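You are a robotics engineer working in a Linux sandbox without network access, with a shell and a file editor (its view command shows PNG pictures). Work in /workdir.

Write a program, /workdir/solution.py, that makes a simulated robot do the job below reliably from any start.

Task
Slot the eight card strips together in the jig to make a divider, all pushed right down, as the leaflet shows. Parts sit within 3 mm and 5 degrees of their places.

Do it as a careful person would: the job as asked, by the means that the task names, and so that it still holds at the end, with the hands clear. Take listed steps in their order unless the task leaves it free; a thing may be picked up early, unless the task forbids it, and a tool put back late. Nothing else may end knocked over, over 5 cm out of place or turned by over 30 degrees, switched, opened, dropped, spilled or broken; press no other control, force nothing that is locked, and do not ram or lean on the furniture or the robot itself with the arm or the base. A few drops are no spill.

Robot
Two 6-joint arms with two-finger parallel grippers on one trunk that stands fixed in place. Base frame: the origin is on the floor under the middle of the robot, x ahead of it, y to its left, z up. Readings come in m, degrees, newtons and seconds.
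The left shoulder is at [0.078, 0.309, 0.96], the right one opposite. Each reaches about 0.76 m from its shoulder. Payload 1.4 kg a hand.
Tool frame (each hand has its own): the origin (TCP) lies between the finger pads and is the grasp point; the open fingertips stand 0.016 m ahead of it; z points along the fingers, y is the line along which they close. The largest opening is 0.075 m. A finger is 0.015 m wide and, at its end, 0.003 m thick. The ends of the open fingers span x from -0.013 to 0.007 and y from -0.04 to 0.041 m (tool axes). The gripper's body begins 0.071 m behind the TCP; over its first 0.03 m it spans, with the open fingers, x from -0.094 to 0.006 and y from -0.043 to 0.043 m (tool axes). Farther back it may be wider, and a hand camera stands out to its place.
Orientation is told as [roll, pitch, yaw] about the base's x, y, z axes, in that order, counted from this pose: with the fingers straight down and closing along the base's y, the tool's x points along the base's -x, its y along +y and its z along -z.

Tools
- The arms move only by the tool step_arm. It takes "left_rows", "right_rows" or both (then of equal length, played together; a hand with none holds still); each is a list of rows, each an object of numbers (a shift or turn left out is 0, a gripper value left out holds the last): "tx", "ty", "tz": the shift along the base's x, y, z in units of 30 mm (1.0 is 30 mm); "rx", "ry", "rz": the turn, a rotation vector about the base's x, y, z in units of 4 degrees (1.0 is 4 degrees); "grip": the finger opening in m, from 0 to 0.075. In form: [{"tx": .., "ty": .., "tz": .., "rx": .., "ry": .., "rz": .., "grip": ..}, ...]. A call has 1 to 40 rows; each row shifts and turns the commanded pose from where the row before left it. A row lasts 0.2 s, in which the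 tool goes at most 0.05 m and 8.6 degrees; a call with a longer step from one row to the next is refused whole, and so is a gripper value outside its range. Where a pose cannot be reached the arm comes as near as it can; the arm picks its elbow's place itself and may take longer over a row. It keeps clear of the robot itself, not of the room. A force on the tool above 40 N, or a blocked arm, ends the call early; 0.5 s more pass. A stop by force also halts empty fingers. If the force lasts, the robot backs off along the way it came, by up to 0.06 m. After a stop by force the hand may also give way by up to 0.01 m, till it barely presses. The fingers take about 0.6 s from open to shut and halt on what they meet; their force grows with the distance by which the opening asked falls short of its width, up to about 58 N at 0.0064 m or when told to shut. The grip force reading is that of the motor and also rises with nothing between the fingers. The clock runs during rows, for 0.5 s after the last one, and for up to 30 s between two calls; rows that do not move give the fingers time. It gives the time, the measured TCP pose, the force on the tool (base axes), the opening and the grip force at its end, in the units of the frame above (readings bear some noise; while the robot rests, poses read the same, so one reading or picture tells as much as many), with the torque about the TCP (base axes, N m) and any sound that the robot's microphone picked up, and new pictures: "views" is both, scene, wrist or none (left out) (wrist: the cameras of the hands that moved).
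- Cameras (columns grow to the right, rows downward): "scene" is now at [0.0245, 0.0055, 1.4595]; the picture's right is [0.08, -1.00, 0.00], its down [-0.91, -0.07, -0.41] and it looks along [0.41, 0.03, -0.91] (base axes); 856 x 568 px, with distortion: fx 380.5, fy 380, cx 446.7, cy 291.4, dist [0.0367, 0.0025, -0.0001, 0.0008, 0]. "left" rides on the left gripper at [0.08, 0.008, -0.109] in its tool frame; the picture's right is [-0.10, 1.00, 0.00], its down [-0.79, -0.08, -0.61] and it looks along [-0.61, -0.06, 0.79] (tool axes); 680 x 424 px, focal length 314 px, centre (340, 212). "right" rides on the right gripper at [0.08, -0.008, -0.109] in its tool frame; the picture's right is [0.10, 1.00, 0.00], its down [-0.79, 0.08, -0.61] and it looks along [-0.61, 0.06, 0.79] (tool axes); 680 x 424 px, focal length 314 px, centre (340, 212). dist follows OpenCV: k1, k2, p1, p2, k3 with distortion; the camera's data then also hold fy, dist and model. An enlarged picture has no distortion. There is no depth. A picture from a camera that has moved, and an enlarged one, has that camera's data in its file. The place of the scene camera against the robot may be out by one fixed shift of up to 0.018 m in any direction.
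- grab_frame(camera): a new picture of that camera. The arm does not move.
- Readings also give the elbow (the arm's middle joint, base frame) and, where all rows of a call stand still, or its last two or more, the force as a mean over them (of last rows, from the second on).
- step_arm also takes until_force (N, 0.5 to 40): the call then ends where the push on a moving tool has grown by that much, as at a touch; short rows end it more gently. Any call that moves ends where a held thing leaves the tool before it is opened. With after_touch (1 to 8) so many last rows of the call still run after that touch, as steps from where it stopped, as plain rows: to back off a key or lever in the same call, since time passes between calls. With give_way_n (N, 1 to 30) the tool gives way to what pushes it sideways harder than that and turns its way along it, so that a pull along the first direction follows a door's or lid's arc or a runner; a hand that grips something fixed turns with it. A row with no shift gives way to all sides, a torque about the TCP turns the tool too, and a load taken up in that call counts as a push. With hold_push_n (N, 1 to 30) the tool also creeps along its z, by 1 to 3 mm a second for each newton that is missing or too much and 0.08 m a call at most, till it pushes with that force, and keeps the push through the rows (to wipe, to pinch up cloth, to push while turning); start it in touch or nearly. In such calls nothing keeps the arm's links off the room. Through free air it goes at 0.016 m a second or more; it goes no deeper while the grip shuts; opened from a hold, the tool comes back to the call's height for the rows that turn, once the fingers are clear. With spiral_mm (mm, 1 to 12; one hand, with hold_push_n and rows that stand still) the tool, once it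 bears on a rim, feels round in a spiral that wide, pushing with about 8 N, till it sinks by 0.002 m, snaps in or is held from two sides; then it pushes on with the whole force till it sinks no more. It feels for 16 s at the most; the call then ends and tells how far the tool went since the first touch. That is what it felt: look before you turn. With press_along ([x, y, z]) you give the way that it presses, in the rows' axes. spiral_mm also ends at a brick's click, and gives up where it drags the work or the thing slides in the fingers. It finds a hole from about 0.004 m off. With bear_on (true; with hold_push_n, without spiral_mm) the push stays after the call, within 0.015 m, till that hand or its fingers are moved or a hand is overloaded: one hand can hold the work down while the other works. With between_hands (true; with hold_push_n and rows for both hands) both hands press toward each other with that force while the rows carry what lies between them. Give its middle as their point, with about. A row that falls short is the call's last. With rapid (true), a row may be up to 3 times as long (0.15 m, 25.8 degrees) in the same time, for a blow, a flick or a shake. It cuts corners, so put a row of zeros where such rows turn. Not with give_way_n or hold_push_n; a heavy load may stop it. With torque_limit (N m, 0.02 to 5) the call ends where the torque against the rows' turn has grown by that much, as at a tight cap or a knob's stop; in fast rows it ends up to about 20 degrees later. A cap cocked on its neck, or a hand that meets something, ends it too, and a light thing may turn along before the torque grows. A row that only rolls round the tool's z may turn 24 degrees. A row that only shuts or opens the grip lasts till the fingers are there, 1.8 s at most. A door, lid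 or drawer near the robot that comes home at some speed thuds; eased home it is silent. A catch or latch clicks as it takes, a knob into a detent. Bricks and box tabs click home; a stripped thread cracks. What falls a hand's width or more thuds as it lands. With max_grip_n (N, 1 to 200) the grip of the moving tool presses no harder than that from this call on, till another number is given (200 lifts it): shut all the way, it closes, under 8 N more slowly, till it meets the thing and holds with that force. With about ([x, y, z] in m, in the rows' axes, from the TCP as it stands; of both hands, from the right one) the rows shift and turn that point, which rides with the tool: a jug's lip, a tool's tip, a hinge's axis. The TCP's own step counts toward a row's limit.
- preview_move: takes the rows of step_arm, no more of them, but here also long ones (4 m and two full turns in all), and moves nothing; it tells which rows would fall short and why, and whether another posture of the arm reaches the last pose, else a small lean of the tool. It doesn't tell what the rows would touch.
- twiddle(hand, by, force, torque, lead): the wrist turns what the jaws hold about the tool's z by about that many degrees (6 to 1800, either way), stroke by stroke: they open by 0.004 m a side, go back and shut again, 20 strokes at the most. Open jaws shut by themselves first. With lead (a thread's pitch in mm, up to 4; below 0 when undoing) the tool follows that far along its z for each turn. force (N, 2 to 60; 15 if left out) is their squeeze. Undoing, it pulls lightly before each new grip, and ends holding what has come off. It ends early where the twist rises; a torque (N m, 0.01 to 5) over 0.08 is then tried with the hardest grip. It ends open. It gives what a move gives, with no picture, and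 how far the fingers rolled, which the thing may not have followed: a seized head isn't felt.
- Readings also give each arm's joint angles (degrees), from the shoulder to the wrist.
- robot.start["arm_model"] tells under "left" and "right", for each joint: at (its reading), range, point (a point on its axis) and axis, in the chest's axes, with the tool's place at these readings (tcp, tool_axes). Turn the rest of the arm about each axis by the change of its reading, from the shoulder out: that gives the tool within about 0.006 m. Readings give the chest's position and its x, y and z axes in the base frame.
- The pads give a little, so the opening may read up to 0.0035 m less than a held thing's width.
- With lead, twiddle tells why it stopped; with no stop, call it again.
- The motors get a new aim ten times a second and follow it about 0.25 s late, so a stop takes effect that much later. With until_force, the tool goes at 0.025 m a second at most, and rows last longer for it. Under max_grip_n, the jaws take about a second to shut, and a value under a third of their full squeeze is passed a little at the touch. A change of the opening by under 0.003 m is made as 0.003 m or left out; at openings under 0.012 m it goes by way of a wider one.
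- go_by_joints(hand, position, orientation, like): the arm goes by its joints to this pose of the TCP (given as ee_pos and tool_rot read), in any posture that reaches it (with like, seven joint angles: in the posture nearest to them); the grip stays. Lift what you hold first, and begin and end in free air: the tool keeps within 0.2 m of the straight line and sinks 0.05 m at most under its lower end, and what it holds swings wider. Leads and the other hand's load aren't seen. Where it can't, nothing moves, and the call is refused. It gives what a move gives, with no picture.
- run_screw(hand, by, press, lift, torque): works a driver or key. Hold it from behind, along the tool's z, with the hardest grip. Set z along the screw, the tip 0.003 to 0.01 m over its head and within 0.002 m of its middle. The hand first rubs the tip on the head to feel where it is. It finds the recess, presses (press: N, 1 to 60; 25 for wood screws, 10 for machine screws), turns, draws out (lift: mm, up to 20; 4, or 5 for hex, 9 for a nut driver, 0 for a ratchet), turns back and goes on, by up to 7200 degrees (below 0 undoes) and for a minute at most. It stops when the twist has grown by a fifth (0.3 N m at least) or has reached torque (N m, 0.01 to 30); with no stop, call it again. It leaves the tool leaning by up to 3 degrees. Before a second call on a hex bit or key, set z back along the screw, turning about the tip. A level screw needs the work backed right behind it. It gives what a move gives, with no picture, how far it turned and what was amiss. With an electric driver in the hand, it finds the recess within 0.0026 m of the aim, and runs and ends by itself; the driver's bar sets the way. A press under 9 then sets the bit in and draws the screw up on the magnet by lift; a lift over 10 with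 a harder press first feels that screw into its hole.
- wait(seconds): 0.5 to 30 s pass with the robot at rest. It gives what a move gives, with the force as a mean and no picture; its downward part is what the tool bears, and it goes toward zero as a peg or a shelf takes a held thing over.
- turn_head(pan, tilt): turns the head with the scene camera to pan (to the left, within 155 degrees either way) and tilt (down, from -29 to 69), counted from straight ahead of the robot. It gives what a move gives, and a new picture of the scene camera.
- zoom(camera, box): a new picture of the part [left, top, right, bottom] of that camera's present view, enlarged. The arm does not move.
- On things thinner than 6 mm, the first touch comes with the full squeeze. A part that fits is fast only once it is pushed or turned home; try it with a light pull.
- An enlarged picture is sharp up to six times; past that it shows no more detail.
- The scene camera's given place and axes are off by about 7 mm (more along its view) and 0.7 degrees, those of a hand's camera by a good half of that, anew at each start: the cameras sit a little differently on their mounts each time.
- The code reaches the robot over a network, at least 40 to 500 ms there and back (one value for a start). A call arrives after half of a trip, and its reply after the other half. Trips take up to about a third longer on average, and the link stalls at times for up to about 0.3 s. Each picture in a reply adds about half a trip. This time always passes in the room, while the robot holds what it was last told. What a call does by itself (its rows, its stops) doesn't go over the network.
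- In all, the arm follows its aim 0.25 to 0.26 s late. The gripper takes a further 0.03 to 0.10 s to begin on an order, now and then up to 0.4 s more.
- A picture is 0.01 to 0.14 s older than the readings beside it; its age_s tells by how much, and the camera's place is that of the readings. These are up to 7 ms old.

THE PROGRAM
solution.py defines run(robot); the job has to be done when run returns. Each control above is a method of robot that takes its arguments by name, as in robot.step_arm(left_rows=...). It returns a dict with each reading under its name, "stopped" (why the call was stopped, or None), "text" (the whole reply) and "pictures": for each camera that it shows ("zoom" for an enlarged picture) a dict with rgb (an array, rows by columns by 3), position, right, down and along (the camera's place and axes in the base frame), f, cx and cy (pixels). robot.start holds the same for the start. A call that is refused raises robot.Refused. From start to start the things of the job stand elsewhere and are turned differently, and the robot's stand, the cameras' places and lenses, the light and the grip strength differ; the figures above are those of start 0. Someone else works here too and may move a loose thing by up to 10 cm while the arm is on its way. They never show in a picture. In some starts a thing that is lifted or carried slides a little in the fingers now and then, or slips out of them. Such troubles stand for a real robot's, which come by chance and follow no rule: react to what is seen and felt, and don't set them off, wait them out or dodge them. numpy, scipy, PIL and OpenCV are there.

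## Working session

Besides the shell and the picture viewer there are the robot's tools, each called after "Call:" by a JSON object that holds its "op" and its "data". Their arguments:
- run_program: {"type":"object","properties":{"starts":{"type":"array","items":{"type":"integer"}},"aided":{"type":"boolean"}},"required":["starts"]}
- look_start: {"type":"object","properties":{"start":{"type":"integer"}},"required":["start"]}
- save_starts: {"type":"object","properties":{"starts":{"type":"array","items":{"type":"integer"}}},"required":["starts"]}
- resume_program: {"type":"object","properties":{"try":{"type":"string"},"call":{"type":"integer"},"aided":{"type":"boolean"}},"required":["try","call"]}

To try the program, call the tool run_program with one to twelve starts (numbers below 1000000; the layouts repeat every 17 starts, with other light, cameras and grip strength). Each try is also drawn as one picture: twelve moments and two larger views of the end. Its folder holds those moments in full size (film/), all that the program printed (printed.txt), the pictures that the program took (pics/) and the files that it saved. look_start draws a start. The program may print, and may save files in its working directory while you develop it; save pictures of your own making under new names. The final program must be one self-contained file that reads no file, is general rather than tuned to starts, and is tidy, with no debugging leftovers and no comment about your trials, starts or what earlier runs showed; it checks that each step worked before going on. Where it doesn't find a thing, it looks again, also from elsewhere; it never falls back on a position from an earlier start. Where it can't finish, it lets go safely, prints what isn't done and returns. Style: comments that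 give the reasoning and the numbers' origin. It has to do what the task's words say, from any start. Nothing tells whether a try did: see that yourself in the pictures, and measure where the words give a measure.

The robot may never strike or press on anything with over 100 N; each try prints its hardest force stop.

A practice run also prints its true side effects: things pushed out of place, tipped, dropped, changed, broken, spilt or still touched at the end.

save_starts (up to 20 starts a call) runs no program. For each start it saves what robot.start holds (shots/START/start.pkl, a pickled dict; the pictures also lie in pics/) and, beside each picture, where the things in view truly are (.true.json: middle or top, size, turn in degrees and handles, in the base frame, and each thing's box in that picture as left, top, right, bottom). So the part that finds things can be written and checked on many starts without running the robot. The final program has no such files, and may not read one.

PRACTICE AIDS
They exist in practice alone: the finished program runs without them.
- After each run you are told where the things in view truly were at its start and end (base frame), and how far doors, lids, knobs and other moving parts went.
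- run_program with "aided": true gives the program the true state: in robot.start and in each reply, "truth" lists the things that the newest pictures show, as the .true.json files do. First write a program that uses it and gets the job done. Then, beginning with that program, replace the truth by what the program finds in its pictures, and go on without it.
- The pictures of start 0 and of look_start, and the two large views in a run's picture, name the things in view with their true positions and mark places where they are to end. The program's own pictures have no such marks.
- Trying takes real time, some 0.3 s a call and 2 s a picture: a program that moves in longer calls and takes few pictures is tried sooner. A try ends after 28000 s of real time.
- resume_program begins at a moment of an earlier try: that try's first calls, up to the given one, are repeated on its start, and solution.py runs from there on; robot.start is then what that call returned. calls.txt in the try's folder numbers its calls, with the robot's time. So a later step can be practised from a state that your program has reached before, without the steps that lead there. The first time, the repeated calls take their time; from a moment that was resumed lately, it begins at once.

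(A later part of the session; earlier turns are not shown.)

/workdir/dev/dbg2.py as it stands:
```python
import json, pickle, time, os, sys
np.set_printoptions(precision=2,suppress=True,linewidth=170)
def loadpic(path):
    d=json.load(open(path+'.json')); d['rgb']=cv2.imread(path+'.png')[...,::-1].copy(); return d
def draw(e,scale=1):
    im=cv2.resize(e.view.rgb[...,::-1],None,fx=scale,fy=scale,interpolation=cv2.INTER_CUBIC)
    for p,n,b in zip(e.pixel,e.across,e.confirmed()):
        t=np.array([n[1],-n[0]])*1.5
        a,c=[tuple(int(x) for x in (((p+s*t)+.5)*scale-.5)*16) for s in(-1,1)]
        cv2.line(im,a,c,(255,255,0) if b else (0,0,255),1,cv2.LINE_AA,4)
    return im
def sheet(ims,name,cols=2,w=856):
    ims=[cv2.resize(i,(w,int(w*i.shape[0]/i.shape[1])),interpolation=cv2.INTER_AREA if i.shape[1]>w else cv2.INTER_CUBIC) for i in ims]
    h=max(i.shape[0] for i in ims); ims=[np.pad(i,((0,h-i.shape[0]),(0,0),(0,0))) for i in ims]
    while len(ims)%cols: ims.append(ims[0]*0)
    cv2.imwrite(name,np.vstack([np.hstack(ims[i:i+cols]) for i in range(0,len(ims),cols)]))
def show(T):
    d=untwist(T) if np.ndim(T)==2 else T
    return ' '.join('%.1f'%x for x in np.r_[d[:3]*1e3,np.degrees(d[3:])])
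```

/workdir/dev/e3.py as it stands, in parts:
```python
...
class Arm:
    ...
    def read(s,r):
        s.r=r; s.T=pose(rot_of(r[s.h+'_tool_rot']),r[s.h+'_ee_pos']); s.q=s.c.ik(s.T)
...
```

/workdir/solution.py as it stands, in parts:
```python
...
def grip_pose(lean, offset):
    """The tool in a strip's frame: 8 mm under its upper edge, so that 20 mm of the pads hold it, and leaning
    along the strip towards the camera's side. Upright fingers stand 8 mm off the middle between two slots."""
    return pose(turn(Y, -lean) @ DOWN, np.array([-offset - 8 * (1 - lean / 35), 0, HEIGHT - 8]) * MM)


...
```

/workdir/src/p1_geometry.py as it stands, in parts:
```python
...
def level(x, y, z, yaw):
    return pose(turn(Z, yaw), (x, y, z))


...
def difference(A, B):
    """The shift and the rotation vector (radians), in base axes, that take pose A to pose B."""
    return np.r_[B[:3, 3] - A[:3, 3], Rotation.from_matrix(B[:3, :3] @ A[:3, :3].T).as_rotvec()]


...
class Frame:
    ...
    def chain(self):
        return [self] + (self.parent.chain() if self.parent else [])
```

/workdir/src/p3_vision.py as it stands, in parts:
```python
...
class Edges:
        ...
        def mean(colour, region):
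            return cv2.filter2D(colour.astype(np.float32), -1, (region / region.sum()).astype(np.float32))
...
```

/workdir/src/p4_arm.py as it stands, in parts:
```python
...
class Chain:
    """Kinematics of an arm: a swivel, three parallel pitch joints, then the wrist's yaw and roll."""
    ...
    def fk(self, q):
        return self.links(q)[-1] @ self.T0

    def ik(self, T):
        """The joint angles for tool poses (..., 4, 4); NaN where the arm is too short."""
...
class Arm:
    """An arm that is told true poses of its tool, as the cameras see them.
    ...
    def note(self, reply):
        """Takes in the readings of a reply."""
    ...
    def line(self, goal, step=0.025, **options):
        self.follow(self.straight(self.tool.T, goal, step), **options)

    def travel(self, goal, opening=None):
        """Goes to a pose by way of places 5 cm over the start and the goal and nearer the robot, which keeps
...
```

View /workdir/runs/010_start5/film.png

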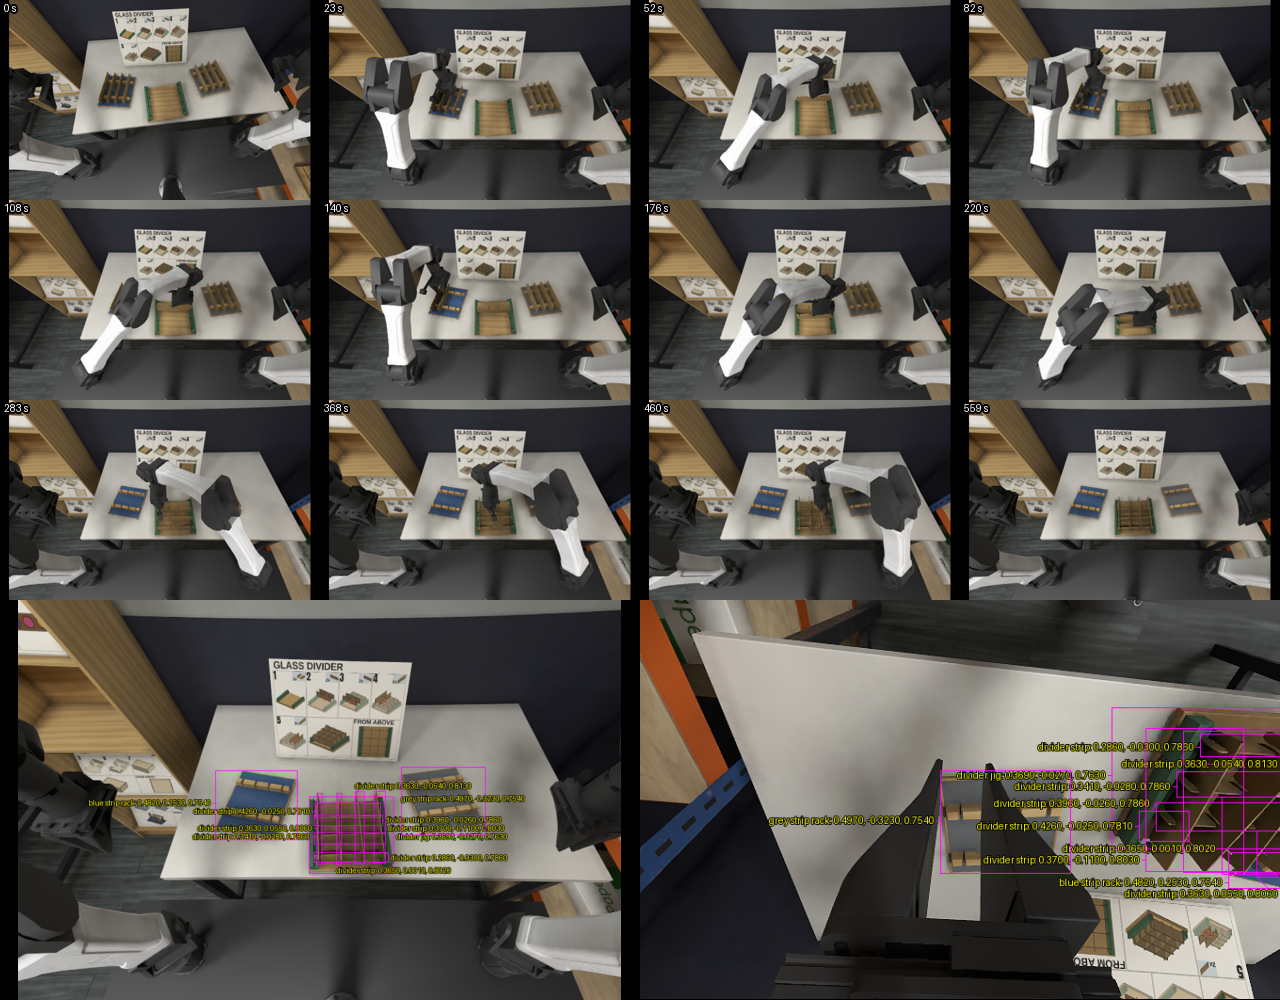

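```bash
cd /workdir && python - <<'E'
import cv2,numpy as np
ims=[cv2.imread(f'runs/010_start5/fits/{i:03d}.jpg') for i in(15,23,24)]
cv2.imwrite('view/m.png',np.vstack(ims))
E
grep -v "look.*blue\|look.*grey" runs/010_start2/log.txt | cut -c1-200 | sed -n 1,75p
```

```text
[6 12] survey [('jig', '[373.4,-18.2]', np.float64(91.2), '0.89 1006'), ('blue', '[344.0,222.6]', np.float64(5.1), '0.84 1366'), ('grey', '[350.8,-334.3]', np.float64(154.3), '0.74 1140')] 31.2 -2.3 1
[12 27] look 2 left jig 0.92(412)/0.86(922) fing 0.67(109)/0.46(83) dtool -6.6 -0.4 -0.7 0.4 0.1 0.2 | dstand [0.0,-0.0] 0.0
[12 27] plan lower -82.5 3 0 1 6 0.46324256200897923
[19 39] settle 1 -0.0 0.1 -1.4 -0.1 0.0 0.1
[22 41] gripped 0.0012 [ 0.3  0.3 -0.5] err [-0.68  0.01  0.48  1.67 -1.18  2.69] [-10.7,11.2,-1.5]
[23 44] lifted 0.0012 [0.1 1.1 0.1] err [-0.68  0.01  0.48  1.67 -1.18  2.69] [-10.7,11.2,-1.5]
[26 52] look 6 left jig 0.80(286)/0.89(998) fing 0.58(93)/0.76(21) dtool -2.7 0.3 1.4 0.3 -0.1 0.2 | dstand [-0.0,0.0] -0.0 | held 0.75(53)/0.63(246) 0.2 -0.0 0.0 -0.1 -0.2 0.1
[30 60] settle 4 1.6 -0.1 2.8 -0.0 -0.1 0.0
[32 60] look 7 left jig 0.81(254)/0.88(915) fing 0.52(92)/0.76(17) dtool -1.8 0.3 -2.0 0.4 0.2 0.0 | dstand [-0.0,-0.0] -0.0 | held 0.77(53)/0.31(205) -0.0 -0.1 -0.2 -0.2 0.2 0.0
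[32 60] miss [[-0.5,-0.4,36.4],[-0.5,-0.1,34.6]]
[33 64]   down 24 [[-2.2,-4.6,22.8],[-2.2,-4.9,21.9]] [-2.3  2.  -1.1]
[34 66]   down 15 [[-2.2,-4.5,22.2],[-2.2,-4.7,21.3]] [-2.1  0.8  2.7]
[35 68]   down 6 [[-2.6,-4.0,21.3],[-2.6,-4.0,20.5]] [-2.7  0.5  5.8]
[36 71]   down 0 [[-2.2,-3.8,20.9],[-2.2,-4.0,20.2]] [-1.5  0.9  7.4]
[37 74]   down -3 [[-2.1,-4.0,20.4],[-2.1,-3.7,20.3]] [-5.8  2.9  4.8]
[38 77]   down -6 [[-1.8,-3.2,20.5],[-1.8,-1.7,19.1]] [ 1.8 -3.   9.9]
[40 77] look 8 left jig 0.88(240)/0.88(890) fing 0.51(95)/0.64(14) dtool 0.6 -0.2 1.5 0.1 0.0 -0.1 | dstand [0.1,0.0] -0.0 | held 0.78(54)/0.45(195) 0.3 -0.1 -0.7 0.0 0.2 0.1
[40 77] miss [[-1.4,-2.9,21.7],[-1.4,-1.3,19.5]]
[45 84] look 9 left jig 0.85(302)/0.81(1121) fing 0.58(92)/0.68(31) dtool -0.8 0.4 -1.1 0.1 -0.2 0.2 | dstand [-0.1,-0.0] -0.0
[45 84] miss [[0.3,-0.1,0.5],[0.3,-0.1,0.4]]
[45 84] plan lower -27.5 2 0 1 0 0.08439627467815375
[55 103] settle 4 1.6 -0.7 0.3 -0.1 -0.3 0.1
[58 105] gripped 0.0012 [0.3 0.4 0.4] err [-0.52  0.33  0.34  1.67 -1.05  3.08] [-10.9,13.2,-0.7]
[59 107] lifted 0.0012 [ 0.8 -0.3 -0.9] err [-0.52  0.33  0.34  1.67 -1.05  3.08] [-10.9,13.2,-0.7]
[62 115] look 13 left jig 0.75(302)/0.85(811) fing 0.48(93)/0.78(41) dtool -0.9 0.5 -2.1 0.0 0.1 0.2 | dstand [0.0,-0.0] 0.0 | held 0.69(54)/0.31(134) 0.2 -0.2 0.3 -0.2 0.1 0.1
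[66 123] settle 4 0.2 0.4 0.5 -0.2 -0.2 0.2
[68 123] look 14 left jig 0.79(309)/0.83(764) fing 0.44(93)/0.72(32) dtool 0.2 -0.5 0.2 0.0 -0.1 -0.2 | dstand [-0.0,-0.0] -0.0 | held 0.65(52)/0.46(135) -3.2 -0.1 -0.3 -0.1 0.2 0.0
[68 123] miss [[-2.9,0.5,35.5],[-2.9,0.6,35.3]]
[72 131] settle 4 1.7 -0.6 1.6 -0.2 -0.2 0.0
[74 131] look 15 left jig 0.77(312)/0.84(758) fing 0.43(93)/0.72(32) dtool -0.4 0.4 0.0 0.1 0.0 0.0 | dstand [-0.0,-0.0] -0.0 | held 0.67(52)/0.40(134) -0.4 -0.1 -0.4 -0.1 0.7 -0.0
[74 131] miss [[-0.1,1.3,37.2],[-0.1,1.4,35.2]]
[78 139] settle 4 -0.4 -0.3 -1.1 -0.0 -0.1 -0.1
[80 139] look 16 left jig 0.79(313)/0.82(758) fing 0.42(93)/0.71(34) dtool 0.1 0.2 -0.1 0.0 0.1 0.0 | dstand [0.0,0.0] 0.0 | held 0.65(52)/0.46(149) 0.2 0.0 0.2 0.0 -0.3 0.0
[80 139] miss [[0.3,-0.2,33.5],[0.3,-0.4,34.5]]
[81 142]   down 24 [[-1.2,-0.7,26.4],[-1.2,-0.7,26.3]] [-3.   4.6 -0.8]
[82 144]   down 15 [[2.5,2.9,24.2],[2.4,2.7,26.6]] [ 2.6 -3.1  5.4]
[83 147]   down 6 [[3.5,2.7,22.2],[3.4,2.5,26.0]] [ 2.  -1.7  7.5]
[84 150]   down 0 [[3.0,3.0,21.9],[2.9,2.9,25.7]] [ 0.7 -1.   8.8]
[85 153]   down -3 [[3.0,3.1,21.2],[3.0,3.0,25.4]] [ 1.9 -3.2 10. ]
[86 156]   down -6 [[2.7,3.3,20.6],[2.7,2.9,24.9]] [-2.9  3.2  8.7]
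[88 156] look 17 left jig 0.79(307)/0.83(777) fing 0.38(93)/0.69(29) dtool 0.5 -0.2 2.5 -0.1 -0.2 -0.1 | dstand [0.1,-0.0] 0.0 | held 0.65(51)/0.49(144) 0.3 0.1 0.1 -0.0 -0.1 0.1
[88 156] miss [[3.4,3.8,22.8],[3.3,3.4,27.8]]
[93 163] look 18 left jig 0.66(339)/0.59(1074) fing 0.55(92)/0.78(45) dtool -1.0 0.1 -1.8 -0.0 -0.2 0.1 | dstand [-0.2,0.0] 0.0
[93 163] miss [[-1.3,0.6,-0.2],[-1.3,0.1,-0.1]]
[93 163] plan lower 27.5 1 0 1 0 0.07752805087367795
[101 178] settle 2 -0.9 0.0 0.7 0.0 0.0 0.0
[104 180] gripped 0.0012 [-0.7 -0.6  0.1] err [-0.24  0.25  0.73  1.32 -0.94  3.37] [-9.7,14.9,0.4]
[105 183] lifted 0.0012 [-1.5  1.1  0.5] err [-0.24  0.25  0.73  1.32 -0.94  3.37] [-9.7,14.9,0.4]
[108 189] look 22 left jig 0.61(363)/0.69(694) fing 0.47(95)/0.55(38) dtool 2.9 -0.5 -2.7 -0.3 0.9 -0.6 | dstand [0.1,-0.0] -0.0 | held 0.73(48)/0.62(167) 0.0 -0.1 -3.1 0.3 -0.8 -0.1
[110 194] settle 2 0.5 -0.1 -0.2 -0.1 -0.0 0.1
[112 194] look 23 left jig 0.56(377)/0.73(601) fing 0.38(93)/0.62(32) dtool -1.3 1.3 1.0 0.2 -0.8 0.6 | dstand [0.0,-0.0] -0.0 | held 0.66(53)/0.50(137) -0.4 -0.0 2.9 -0.5 1.0 0.2
[112 194] miss [[-1.8,-1.6,40.7],[-1.8,1.4,36.8]]
[116 202] settle 4 -1.1 -0.8 -0.4 0.2 0.2 -0.1
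[118 202] look 24 left jig 0.58(378)/0.72(609) fing 0.40(93)/0.43(28) dtool -0.8 -0.1 -0.2 0.1 0.0 -0.1 | dstand [-0.1,0.0] 0.0 | held 0.67(54)/0.46(144) 0.1 0.0 0.7 0.0 -0.2 -0.0
[118 202] miss [[0.8,-1.7,35.2],[0.8,-2.3,34.9]]
[120 207] settle 2 -0.6 -0.3 -0.1 -0.0 0.2 -0.1
[122 207] look 25 left jig 0.57(378)/0.73(604) fing 0.39(93)/0.46(28) dtool -1.0 -0.6 0.2 0.1 -0.1 -0.1 | dstand [0.0,-0.0] 0.0 | held 0.67(54)/0.41(143) 0.0 -0.1 -0.1 -0.1 0.0 -0.0
[122 207] miss [[0.9,-1.5,35.1],[0.9,-2.0,35.0]]
[123 210]   down 24 [[4.0,0.8,28.9],[4.0,0.6,30.6]] [ 1.5 -0.6  2.6]
[124 212]   down 15 [[4.3,0.7,26.9],[4.3,-0.1,29.9]] [ 0.2 -1.3  7.3]
[125 215]   down 6 [[3.6,0.8,24.7],[3.5,0.4,27.7]] [ 0.7 -1.2  8.6]
[126 218]   down 0 [[3.6,0.8,24.3],[3.5,0.4,27.3]] [ 0.6 -0.2 10.6]
[127 221]   down -3 [[3.4,1.0,24.2],[3.3,0.5,27.2]] [ 0.5 -2.3 12.7]
[128 225]   down -6 [[3.6,0.9,24.0],[3.6,0.4,27.1]] [ 0.9 -0.9 13.1]
[130 225] look 26 left jig 0.58(370)/0.75(618) fing 0.33(93)/0.50(24) dtool 1.1 0.7 1.9 -0.1 0.1 -0.0 | dstand [0.1,-0.1] -0.0 | held 0.70(54)/0.34(143) 0.9 -0.3 -0.5 -0.3 -1.0 -0.1
[130 225] miss [[3.9,1.6,23.6],[3.8,0.9,30.2]]
[135 231] look 27 left jig 0.54(397)/0.54(863) fing 0.58(92)/0.76(46) dtool -1.0 0.7 -1.9 0.2 -0.3 0.4 | dstand [-0.2,0.1] 0.0
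[135 231] miss [[0.5,-0.3,-0.3],[0.5,0.5,-0.5]]
[135 231] plan lower 82.5 0 0 1 0 0.07215786070995052
[142 244] settle 1 0.6 -0.3 0.0 0.0 -0.2 0.1
[145 246] gripped 0.0012 [ 1.1  0.2 -0.6] err [-0.2   0.48  0.39  1.7  -0.71  3.22] [-10.1,13.5,0.1]
[146 248] lifted 0.0012 [ 0.3  0.4 -0.1] err [-0.2   0.48  0.39  1.7  -0.71  3.22] [-10.1,13.5,0.1]
[149 254] look 31 left jig 0.50(463)/0.68(480) fing 0.54(93)/0.45(38) dtool -0.3 0.5 -1.4 0.2 -0.0 0.0 | dstand [0.1,-0.0] -0.0 | held 0.74(54)/0.56(154) 0.4 -0.1 -0.5 -0.1 -0.2 0.1
[150 257] settle 1 0.4 -0.3 0.7 -0.0 -0.1 -0.0
[152 257] look 32 left jig 0.34(466)/0.70(389) fing 0.48(93)/0.76(29) dtool 0.2 -0.7 -0.4 -0.0 0.0 -0.0 | dstand [-0.0,0.0] 0.0 | held 0.71(55)/0.65(131) -0.1 -0.2 0.2 -0.1 0.0 -0.1
```

View /workdir/view/m.png

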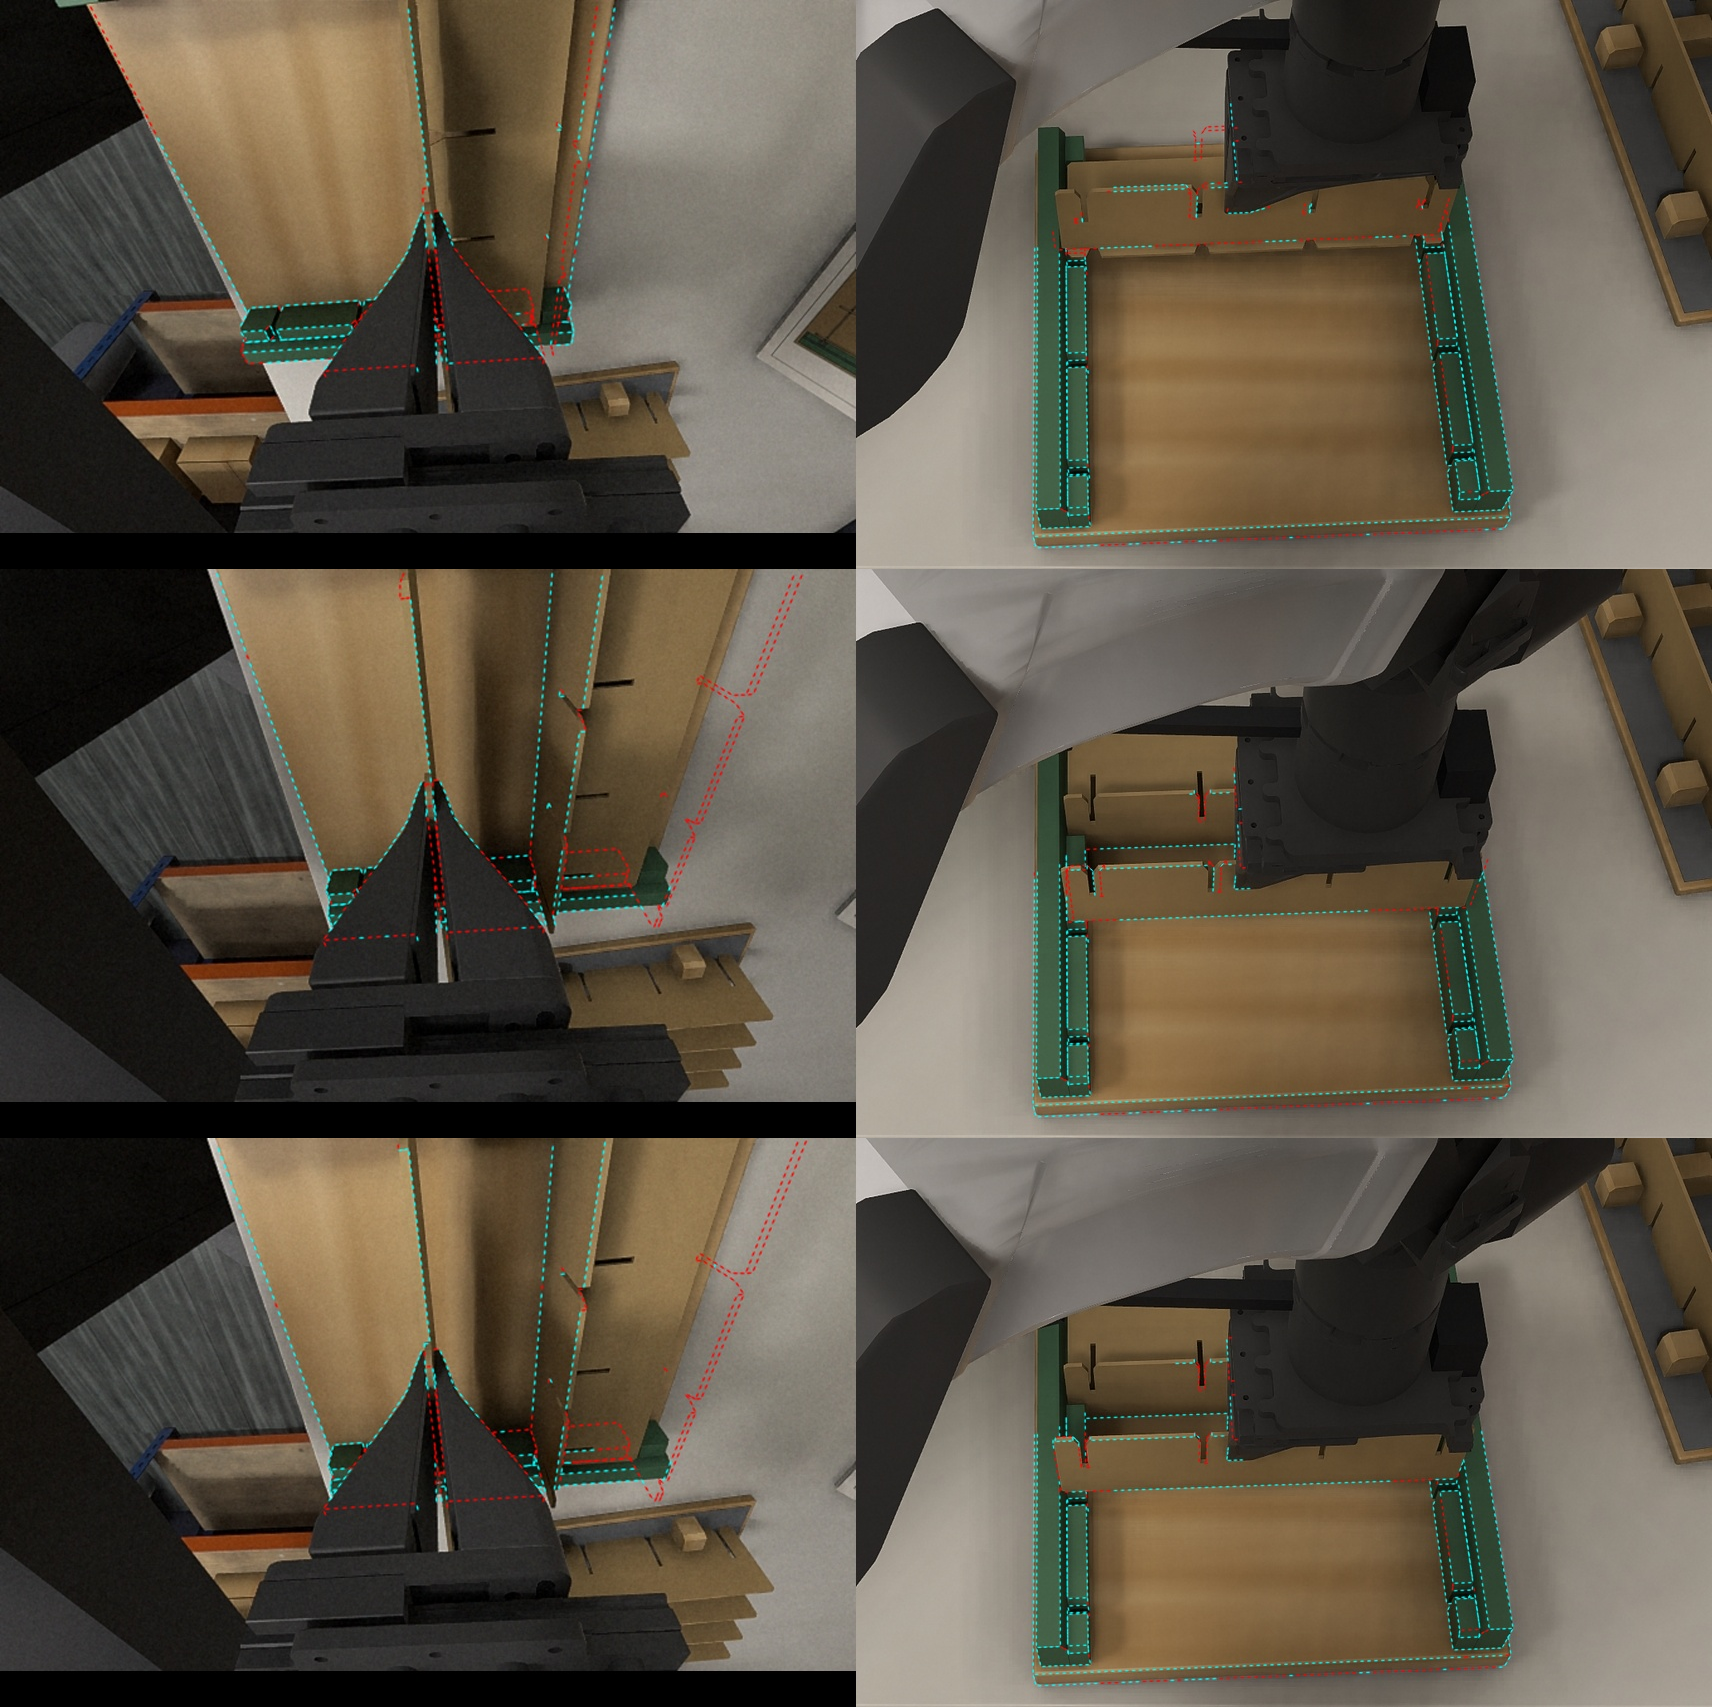

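```bash
cd /workdir && ls runs/010_start2; head -c 1500 runs/010_start2/calls.txt; echo; sed -n 30,36p runs/010_start2/calls.txt | cut -c1-900; nproc; du -sh runs
```

```text
calls.txt
film
film.png
fits
log.txt
pics
printed.txt
solution.py
1 7.2 s step_arm
2 10.7 s step_arm
3 12.0 s turn_head
4 12.6 s zoom
5 13.4 s zoom
6 14.3 s zoom
7 20.2 s step_arm
8 20.3 s grab_frame
9 20.6 s zoom
10 26.6 s step_arm
11 26.7 s grab_frame
12 26.9 s zoom
13 33.0 s step_arm
14 33.1 s grab_frame
15 33.3 s zoom
16 35.7 s step_arm
17 35.9 s grab_frame
18 36.1 s zoom
19 38.7 s step_arm
20 38.9 s grab_frame
21 39.1 s zoom
22 41.1 s step_arm
23 43.5 s step_arm
24 51.8 s step_arm
25 51.9 s grab_frame
26 52.1 s zoom
27 54.6 s step_arm
28 56.6 s step_arm
29 58.6 s step_arm
30 60.4 s step_arm
31 60.6 s grab_frame
32 60.8 s zoom
33 63.5 s step_arm
34 65.7 s step_arm
35 68.3 s step_arm
36 71.2 s step_arm
37 74.0 s step_arm
38 77.2 s step_arm
39 77.3 s grab_frame
40 77.5 s zoom
41 79.8 s step_arm
42 81.2 s step_arm
43 83.5 s step_arm
44 83.6 s grab_frame
45 83.8 s zoom
46 91.6 s step_arm
47 91.8 s grab_frame
48 92.0 s zoom
49 94.3 s step_arm
50 94.4 s grab_frame
51 94.6 s zoom
52 97.2 s step_arm
53 99.0 s step_arm
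54 100.9 s step_arm
55 102.7 s step_arm
56 102.8 s grab_frame
57 103.1 s zoom
58 105.0 s step_arm
59 107.4 s step_arm
60 114.8 s step_arm
61 114.9 s grab_frame
62 115.1 s zoom
63 117.5 s step_arm
64 119.4 s step_arm
65 121.2 s step_arm
66 123.1 s step_arm
67 123.2 s grab_frame
68 123.4 s zoom
69 125.7 s step_arm
70 127.5 s step_arm
71 129.3 s step_arm
72 131.2 s step_arm
73 131.3 s grab_frame
74 131.5 s zoom
75 133.7 s step_arm
76 135.6 s step_arm
77 137.4 s step_arm
78 139.3 s step_arm
79 139.4 s grab_frame
80 139.6 s zoom
81 142
30 60.4 s step_arm
31 60.6 s grab_frame
32 60.8 s zoom
33 63.5 s step_arm
34 65.7 s step_arm
35 68.3 s step_arm
36 71.2 s step_arm
2
321M	runs
```

```bash
cd /workdir && cat > dev/e4.py <<'E'
import pickle
def run(robot):
    arms=[Arm(robot,'left'),Arm(robot,'right')]; rng=np.random.default_rng(1)
    G=[level(.43,.08,.83,-60)@grip_pose(15,0),level(.38,-.22,.83,0)@grip_pose(0,0)]
    for a,g in zip(arms,G): a.travel(g)
    base=[a.chain.ik(a.command) for a in arms]; log=[]
    def play(offs,tag):
        kw={}
        for a,b in zip(arms,base):
            rows=[]
            for o in offs:
                aim=a.chain.fk(b+o); d=difference(a.command,aim)/np.r_[[.03]*3,[np.radians(4)]*3]; a.command=aim
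                rows.append(dict(zip(('tx','ty','tz','rx','ry','rz'),d.tolist())))
            kw[a.name+'_rows']=rows
        r=robot.step_arm(**kw,rapid=True) if max(np.linalg.norm(list(x.values())[:3])/1.6 for v in kw.values() for x in v)>1 else robot.step_arm(**kw)
        for a in arms: a.note(r)
        log.append(dict(tag=tag,t=r['time'],offs=np.array(offs),q=[a.q-b for a,b in zip(arms,base)],F=[np.r_[r[a.name+'_wrist_force'],r[a.name+'_ft_torque']] for a in arms],stopped=r['stopped']))
    S=np.array([.5,1,1,-1,1,1]); x=np.zeros(6)
    for d,n in((1,14),(-1,28),(1,20)):
        for i in range(n): x=x+S*d*.15; play([x],'stair')
    for i in range(36):
        new=rng.uniform(-2.2,2.2,6)*abs(S); n=rng.choice([1,2,4])
        play([x+(new-x)*k/n for k in range(1,n+1)],'step'); x=new
        if i%3==0: play([x]*3,'hold')
    A=np.array([.45,1.2,1.1,-1.,.7,.7])
    for i in range(36):
        x=np.clip(x*.6+rng.normal(size=6)*.4*abs(S),-1,1)
        seq=[[1,1,-1,-1,1,1,-1,-1,0],[1.3,-1.3,1.3,-1.3,1.3,-1.3,0],[1.5,1.5,-1.3,-1.3,1.1,1.1,-.9,-.9,.7,.7,0],[2,-2,1.8,-1.6,1.4,-1.2,1,-.8,0]][i%4]
        play([x+A*s for s in seq],'dither%d'%(i%4))
    pickle.dump((base,log,[a.chain.ik(g) for a,g in zip(arms,G)]),open('log.pkl','wb'))
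E
cat src/p1_geometry.py src/p2_shapes.py src/p3_vision.py src/p4_arm.py src/p5_job.py dev/e4.py > solution.py
```

```text
(no output)
```

Call:
{"op": "run_program", "data": {"starts": [5], "aided": true}}

```text
start 5: the program ran to its end; ended at 206 s after 148 calls; force stops 0; side effects: none; picture: runs/011_start5/film.png
truly, at the start (base frame, m): divider jig middle [0.369, -0.027, 0.763], turned -88.0 degrees; divider strip middle [0.494, 0.318, 0.777], turned -11.0 degrees; divider strip middle [0.486, 0.275, 0.777], turned -11.0 degrees; divider strip middle [0.477, 0.232, 0.777], turned -11.0 degrees; divider strip middle [0.469, 0.189, 0.777], turned -11.0 degrees; divider strip middle [0.487, -0.257, 0.777], turned 9.0 degrees; divider strip middle [0.494, -0.301, 0.777], turned 9.0 degrees; divider strip middle [0.501, -0.344, 0.777], turned 9.0 degrees; divider strip middle [0.508, -0.388, 0.777], turned 9.0 degrees; blue strip rack middle [0.482, 0.253, 0.754], turned -101.0 degrees; grey strip rack middle [0.497, -0.322, 0.754], turned -81.0 degrees
truly, at the end (base frame, m): divider jig middle [0.369, -0.027, 0.763], turned -88.0 degrees; divider strip middle [0.494, 0.318, 0.777], turned -11.0 degrees; divider strip middle [0.486, 0.275, 0.777], turned -11.0 degrees; divider strip middle [0.477, 0.232, 0.777], turned -11.0 degrees; divider strip middle [0.469, 0.189, 0.777], turned -11.0 degrees; divider strip middle [0.487, -0.257, 0.777], turned 9.0 degrees; divider strip middle [0.494, -0.301, 0.777], turned 9.0 degrees; divider strip middle [0.501, -0.344, 0.777], turned 9.0 degrees; divider strip middle [0.508, -0.388, 0.777], turned 9.0 degrees; grey strip rack middle [0.497, -0.322, 0.754], turned -81.0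 degrees; blue strip rack middle [0.482, 0.253, 0.754], turned -101.0 degrees; divider leaflet middle [0.757, 0.001, 0.873], turned -93.0 degrees
```

```bash
cd /workdir; cat > dev/t_id.py <<'E'
for f in('src/p1_geometry','src/p2_shapes','src/p3_vision','src/p4_arm','dev/dbg2'): exec(open(f+'.py').read())
base,log,G=pickle.load(open('runs/011_start5/log.pkl','rb'))
r=pickle.load(open('shots/5/start.pkl','rb'))
C=[Chain(r['arm_model'][h],np.array(r['chest position'])) for h in('left','right')]
cmd=np.array([l['offs'][-1] for l in log]); tag=np.array([l['tag'] for l in log])
Q=[np.array([l['q'][a] for l in log]) for a in(0,1)]
def jac(c,q): T=c.fk(q); return np.array([difference(T,c.fk(q+.01*e))/np.radians(.01) for e in np.eye(6)]).T
TAU=[np.array([jac(C[a],base[a]+l['q'][a]).T@l['F'][a] for l in log]) for a in(0,1)]
if __name__=='__main__':
  print(base,np.diff([l['t'] for l in log])[:5])
  for a in(0,1):
    for j in range(6):
        e=np.radians(cmd[:,j]-Q[a][:,j]); k=np.polyfit(e,TAU[a][:,j],1); print(a,j,k,np.std(np.polyval(k,e)-TAU[a][:,j]).round(2),end=' | ')
    print()
  W,H=1900,170; im=np.full((H*6,W,3),255,np.uint8)
  for j in range(6):
    P=lambda v:np.c_[10+np.arange(len(v))*(W-20)/len(v),H*j+H/2-v*H/5.5].astype(np.int32)
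    for g in range(-2,3): cv2.line(im,(0,int(H*j+H/2-g*H/5.5)),(W,int(H*j+H/2-g*H/5.5)),(225,225,225))
    for v,c in((cmd[:,j],(0,0,0)),(Q[0][:,j],(0,0,255)),(Q[1][:,j],(255,100,0))):
        cv2.polylines(im,[P(v)],False,c,1,cv2.LINE_AA); [cv2.circle(im,tuple(p),2,c,-1) for p in P(v).tolist()]
  cv2.imwrite('view/m.png',im)
E
python dev/t_id.py
```

```text
[array([ 30.37,  33.05,  84.37,  49.47,  82.65, -28.78]), array([12.71, 23.89, 99.22, 56.89, 90.  , 12.71])] [0.8 0.8 0.9 0.8 0.8]
0 0 [-17.72   0.  ] 0.24 | 0 1 [-12.52   0.02] 0.38 | 0 2 [-37.31  -0.07] 0.39 | 0 3 [ 3.21 -0.  ] 0.38 | 0 4 [0.53 0.01] 0.1 | 0 5 [-2.79 -0.  ] 0.05 | 
1 0 [-21.74   0.01] 0.18 | 1 1 [-9.16  0.04] 0.28 | 1 2 [-27.57  -0.03] 0.36 | 1 3 [-2.26 -0.03] 0.3 | 1 4 [-0.69  0.  ] 0.11 | 1 5 [-2.69 -0.  ] 0.04 | 
```

View /workdir/view/m.png

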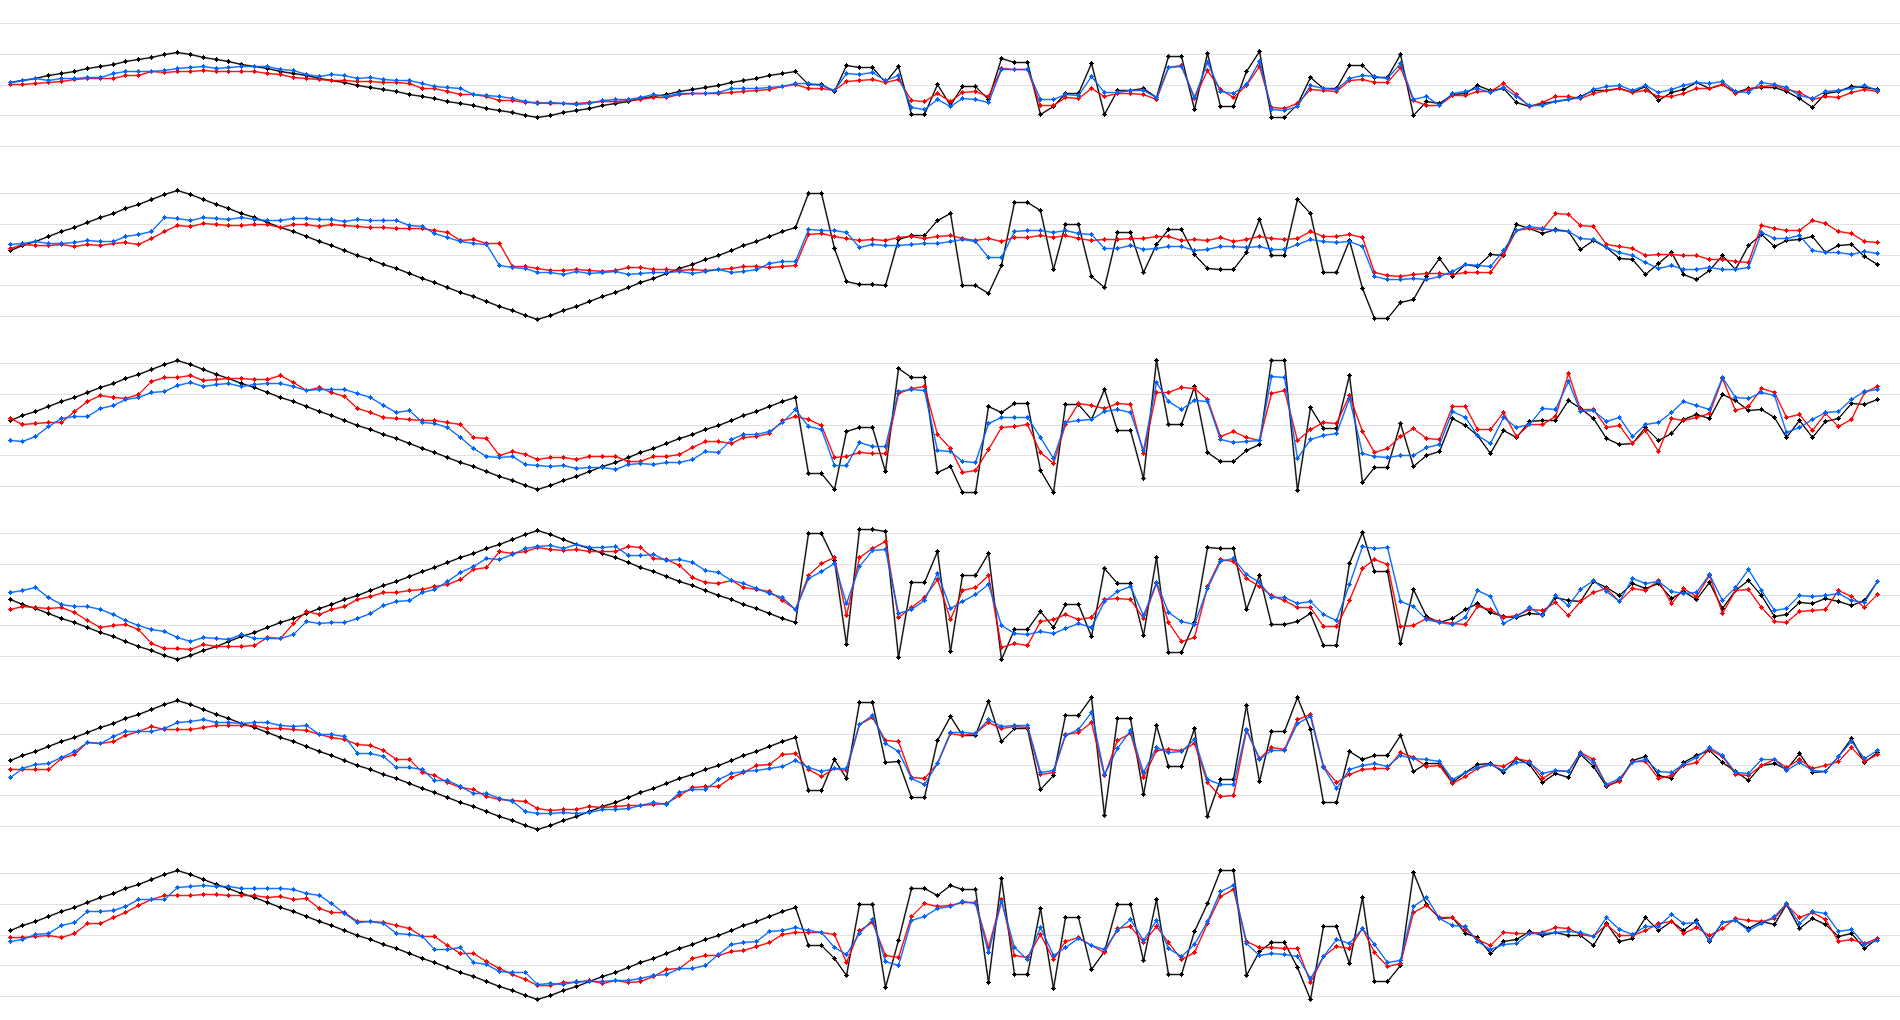

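```bash
cd /workdir && cat > dev/t_id2.py <<'E'
__name__='x'; exec(open('dev/t_id.py').read())
for d in range(4):
    i=tag=='dither%d'%d
    for a in(0,1):
        e=Q[a][i]-cmd[i]; print(d,a,'mean',e.mean(0),'sd',e.std(0))
i=np.flatnonzero(tag=='step')
for a in(0,1):
  for j in range(6):
    rows=[(cmd[k,j]-Q[a][k-1,j],Q[a][k,j]-Q[a][k-1,j]) for k in i]; rows.sort()
    if a==0 or j in(1,2): print(a,j,' '.join('%.1f:%.1f'%r for r in rows))
i=np.flatnonzero(tag=='hold'); print(np.abs(Q[0][i]-Q[0][i-1]).mean(0),np.abs(Q[1][i]-Q[1][i-1]).mean(0))
E
python dev/t_id2.py
```

```text
0 0 mean [-0.07  0.3   0.07  0.01 -0.04 -0.03] sd [0.09 0.29 0.31 0.17 0.1  0.08]
0 1 mean [ 0.05  0.05  0.15  0.17 -0.01  0.07] sd [0.07 0.15 0.2  0.16 0.07 0.12]
1 0 mean [-0.05  0.11  0.11 -0.05 -0.06  0.05] sd [0.12 0.5  0.35 0.22 0.18 0.26]
1 1 mean [-0.02 -0.11  0.21  0.18  0.01  0.04] sd [0.06 0.38 0.17 0.16 0.17 0.16]
2 0 mean [ 0.07  0.3   0.28 -0.1   0.05  0.13] sd [0.1  0.18 0.28 0.18 0.07 0.11]
2 1 mean [0.12 0.   0.44 0.01 0.1  0.03] sd [0.1  0.2  0.13 0.16 0.04 0.14]
3 0 mean [ 0.01  0.27  0.51 -0.27  0.07  0.09] sd [0.11 0.42 0.24 0.17 0.12 0.13]
3 1 mean [ 0.07 -0.04  0.51  0.01  0.09  0.15] sd [0.06 0.27 0.21 0.18 0.11 0.17]
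0 0 -1.7:-1.3 -1.6:-1.0 -1.5:-1.2 -1.4:-1.1 -1.2:-0.6 -1.1:-0.7 -0.8:-0.3 -0.4:-0.3 -0.3:-0.2 -0.1:-0.2 -0.1:-0.1 -0.1:-0.1 -0.1:-0.0 0.0:-0.1 0.0:-0.0 0.1:-0.1 0.1:0.1 0.2:-0.0 0.2:-0.0 0.2:0.1 0.4:0.2 0.4:0.0 0.5:0.3 0.5:0.0 0.5:0.1 0.6:0.3 0.8:0.3 0.8:0.4 0.8:0.5 0.9:0.4 0.9:0.5 1.1:0.6 1.1:0.3 1.2:0.9 1.4:1.0 1.5:0.9
0 1 -2.6:-1.1 -1.8:-0.1 -1.7:0.1 -1.6:-0.1 -1.5:0.0 -1.5:-0.0 -1.5:-0.1 -1.5:-0.1 -1.3:-0.1 -1.2:-0.1 -1.1:0.0 -1.1:-0.1 -1.0:0.1 -0.9:-0.0 -0.9:-0.1 -0.9:-0.0 -0.7:0.1 -0.6:-0.1 -0.5:-0.1 -0.4:0.0 -0.3:0.1 -0.2:0.1 -0.1:0.1 0.0:0.1 0.1:0.0 0.2:0.0 0.2:0.0 0.4:0.1 0.6:0.1 0.6:0.1 0.7:0.0 0.8:0.2 0.9:0.1 1.3:0.1 1.3:0.0 2.3:1.0
0 2 -3.2:-1.6 -2.8:-1.2 -2.8:-1.6 -2.4:-1.6 -2.1:-0.4 -2.1:-1.0 -2.0:-1.2 -1.8:-0.1 -1.5:-0.9 -1.4:-0.8 -1.3:-0.3 -1.2:-0.7 -1.1:0.0 -1.0:-0.4 -1.0:0.3 -0.7:0.1 -0.6:-0.2 -0.6:-0.0 -0.5:-0.1 -0.2:-0.1 0.0:-0.1 0.0:0.2 0.5:-0.1 0.5:0.2 0.8:0.0 0.8:0.4 0.8:0.0 1.0:0.1 1.1:0.4 1.2:0.7 1.5:0.9 1.9:1.3 2.1:0.7 2.6:1.5 2.8:1.9 3.0:2.0
0 3 -3.8:-2.5 -2.8:-1.9 -2.7:-2.3 -2.6:-2.0 -2.3:-1.3 -2.2:-1.3 -1.5:-0.5 -1.2:-0.6 -1.2:-0.3 -1.2:-0.6 -0.7:-0.2 -0.6:0.1 -0.2:-0.0 -0.2:0.0 -0.1:0.3 0.1:-0.3 0.1:0.2 0.5:0.2 0.5:0.0 0.6:0.1 0.6:0.2 0.6:0.1 1.1:0.8 1.1:0.4 1.1:0.3 1.2:0.0 1.2:0.9 1.4:0.9 1.5:0.6 1.6:0.6 2.0:1.1 2.0:0.9 2.2:1.0 2.5:1.1 2.8:1.9 2.9:1.7
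0 4 -3.0:-1.7 -2.8:-1.7 -2.3:-1.3 -2.0:-1.5 -2.0:-1.4 -1.8:-1.2 -1.6:-0.9 -1.5:-0.8 -1.2:-0.5 -0.7:-0.0 -0.6:-0.1 -0.6:-0.2 -0.5:0.0 -0.3:0.1 -0.3:-0.1 -0.1:-0.1 -0.0:0.1 -0.0:0.0 0.1:-0.5 0.5:0.0 0.5:0.2 0.5:0.2 0.7:0.2 0.9:0.4 1.0:0.3 1.0:0.3 1.1:0.5 1.1:0.3 1.2:0.5 1.5:1.0 1.7:0.9 1.7:1.0 1.8:1.1 1.9:1.2 2.2:1.5 2.9:2.1
0 5 -2.8:-1.7 -2.6:-1.5 -2.4:-1.8 -2.1:-1.1 -1.7:-0.8 -1.7:-0.8 -1.6:-1.1 -1.5:-0.5 -1.3:-0.9 -1.1:-0.5 -1.0:-0.3 -0.8:-0.1 -0.6:-0.0 -0.6:-0.1 -0.4:0.0 -0.3:-0.2 -0.2:-0.2 0.0:0.1 0.2:0.0 0.3:-0.1 0.5:-0.0 0.5:0.1 0.7:0.0 0.9:0.2 1.4:0.5 1.4:0.6 1.6:0.8 1.6:0.7 1.6:0.9 1.6:0.6 1.7:0.9 1.8:0.8 1.9:1.0 2.2:1.3 2.3:1.6 2.9:1.6
1 1 -2.3:-1.0 -1.7:-0.4 -1.7:-0.5 -1.7:-0.5 -1.7:-0.1 -1.5:-0.2 -1.4:0.1 -1.4:-0.1 -1.3:-0.0 -1.3:-0.1 -1.1:-0.1 -0.9:-0.1 -0.7:0.0 -0.6:0.0 -0.6:0.1 -0.6:0.0 -0.6:0.0 -0.3:-0.1 -0.3:-0.0 -0.2:-0.1 -0.2:-0.0 0.1:0.0 0.2:0.0 0.2:0.0 0.2:0.0 0.3:0.0 0.5:-0.0 0.6:0.1 0.7:0.0 0.8:0.0 0.9:0.0 1.0:0.1 1.0:0.2 1.6:0.2 1.8:0.9 2.2:1.1
1 2 -3.7:-2.6 -2.7:-1.8 -2.7:-2.0 -2.1:-1.2 -2.1:-0.6 -1.9:-1.2 -1.9:-1.2 -1.8:-0.7 -1.7:-0.7 -1.7:-0.0 -1.4:-0.6 -1.3:-0.3 -0.8:-0.0 -0.6:0.1 -0.5:-0.0 -0.5:-0.1 -0.4:-0.0 -0.3:0.1 -0.1:0.0 0.0:0.0 0.3:0.2 0.4:0.1 0.5:-0.0 0.5:0.1 0.8:0.3 1.0:0.3 1.1:0.1 1.1:-0.0 1.3:0.8 1.7:0.6 1.8:1.2 1.8:1.3 1.9:1.1 2.5:1.8 2.6:2.1 2.9:2.2
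[0.04 0.06 0.14 0.19 0.13 0.22] [0.05 0.05 0.09 0.19 0.18 0.28]
```

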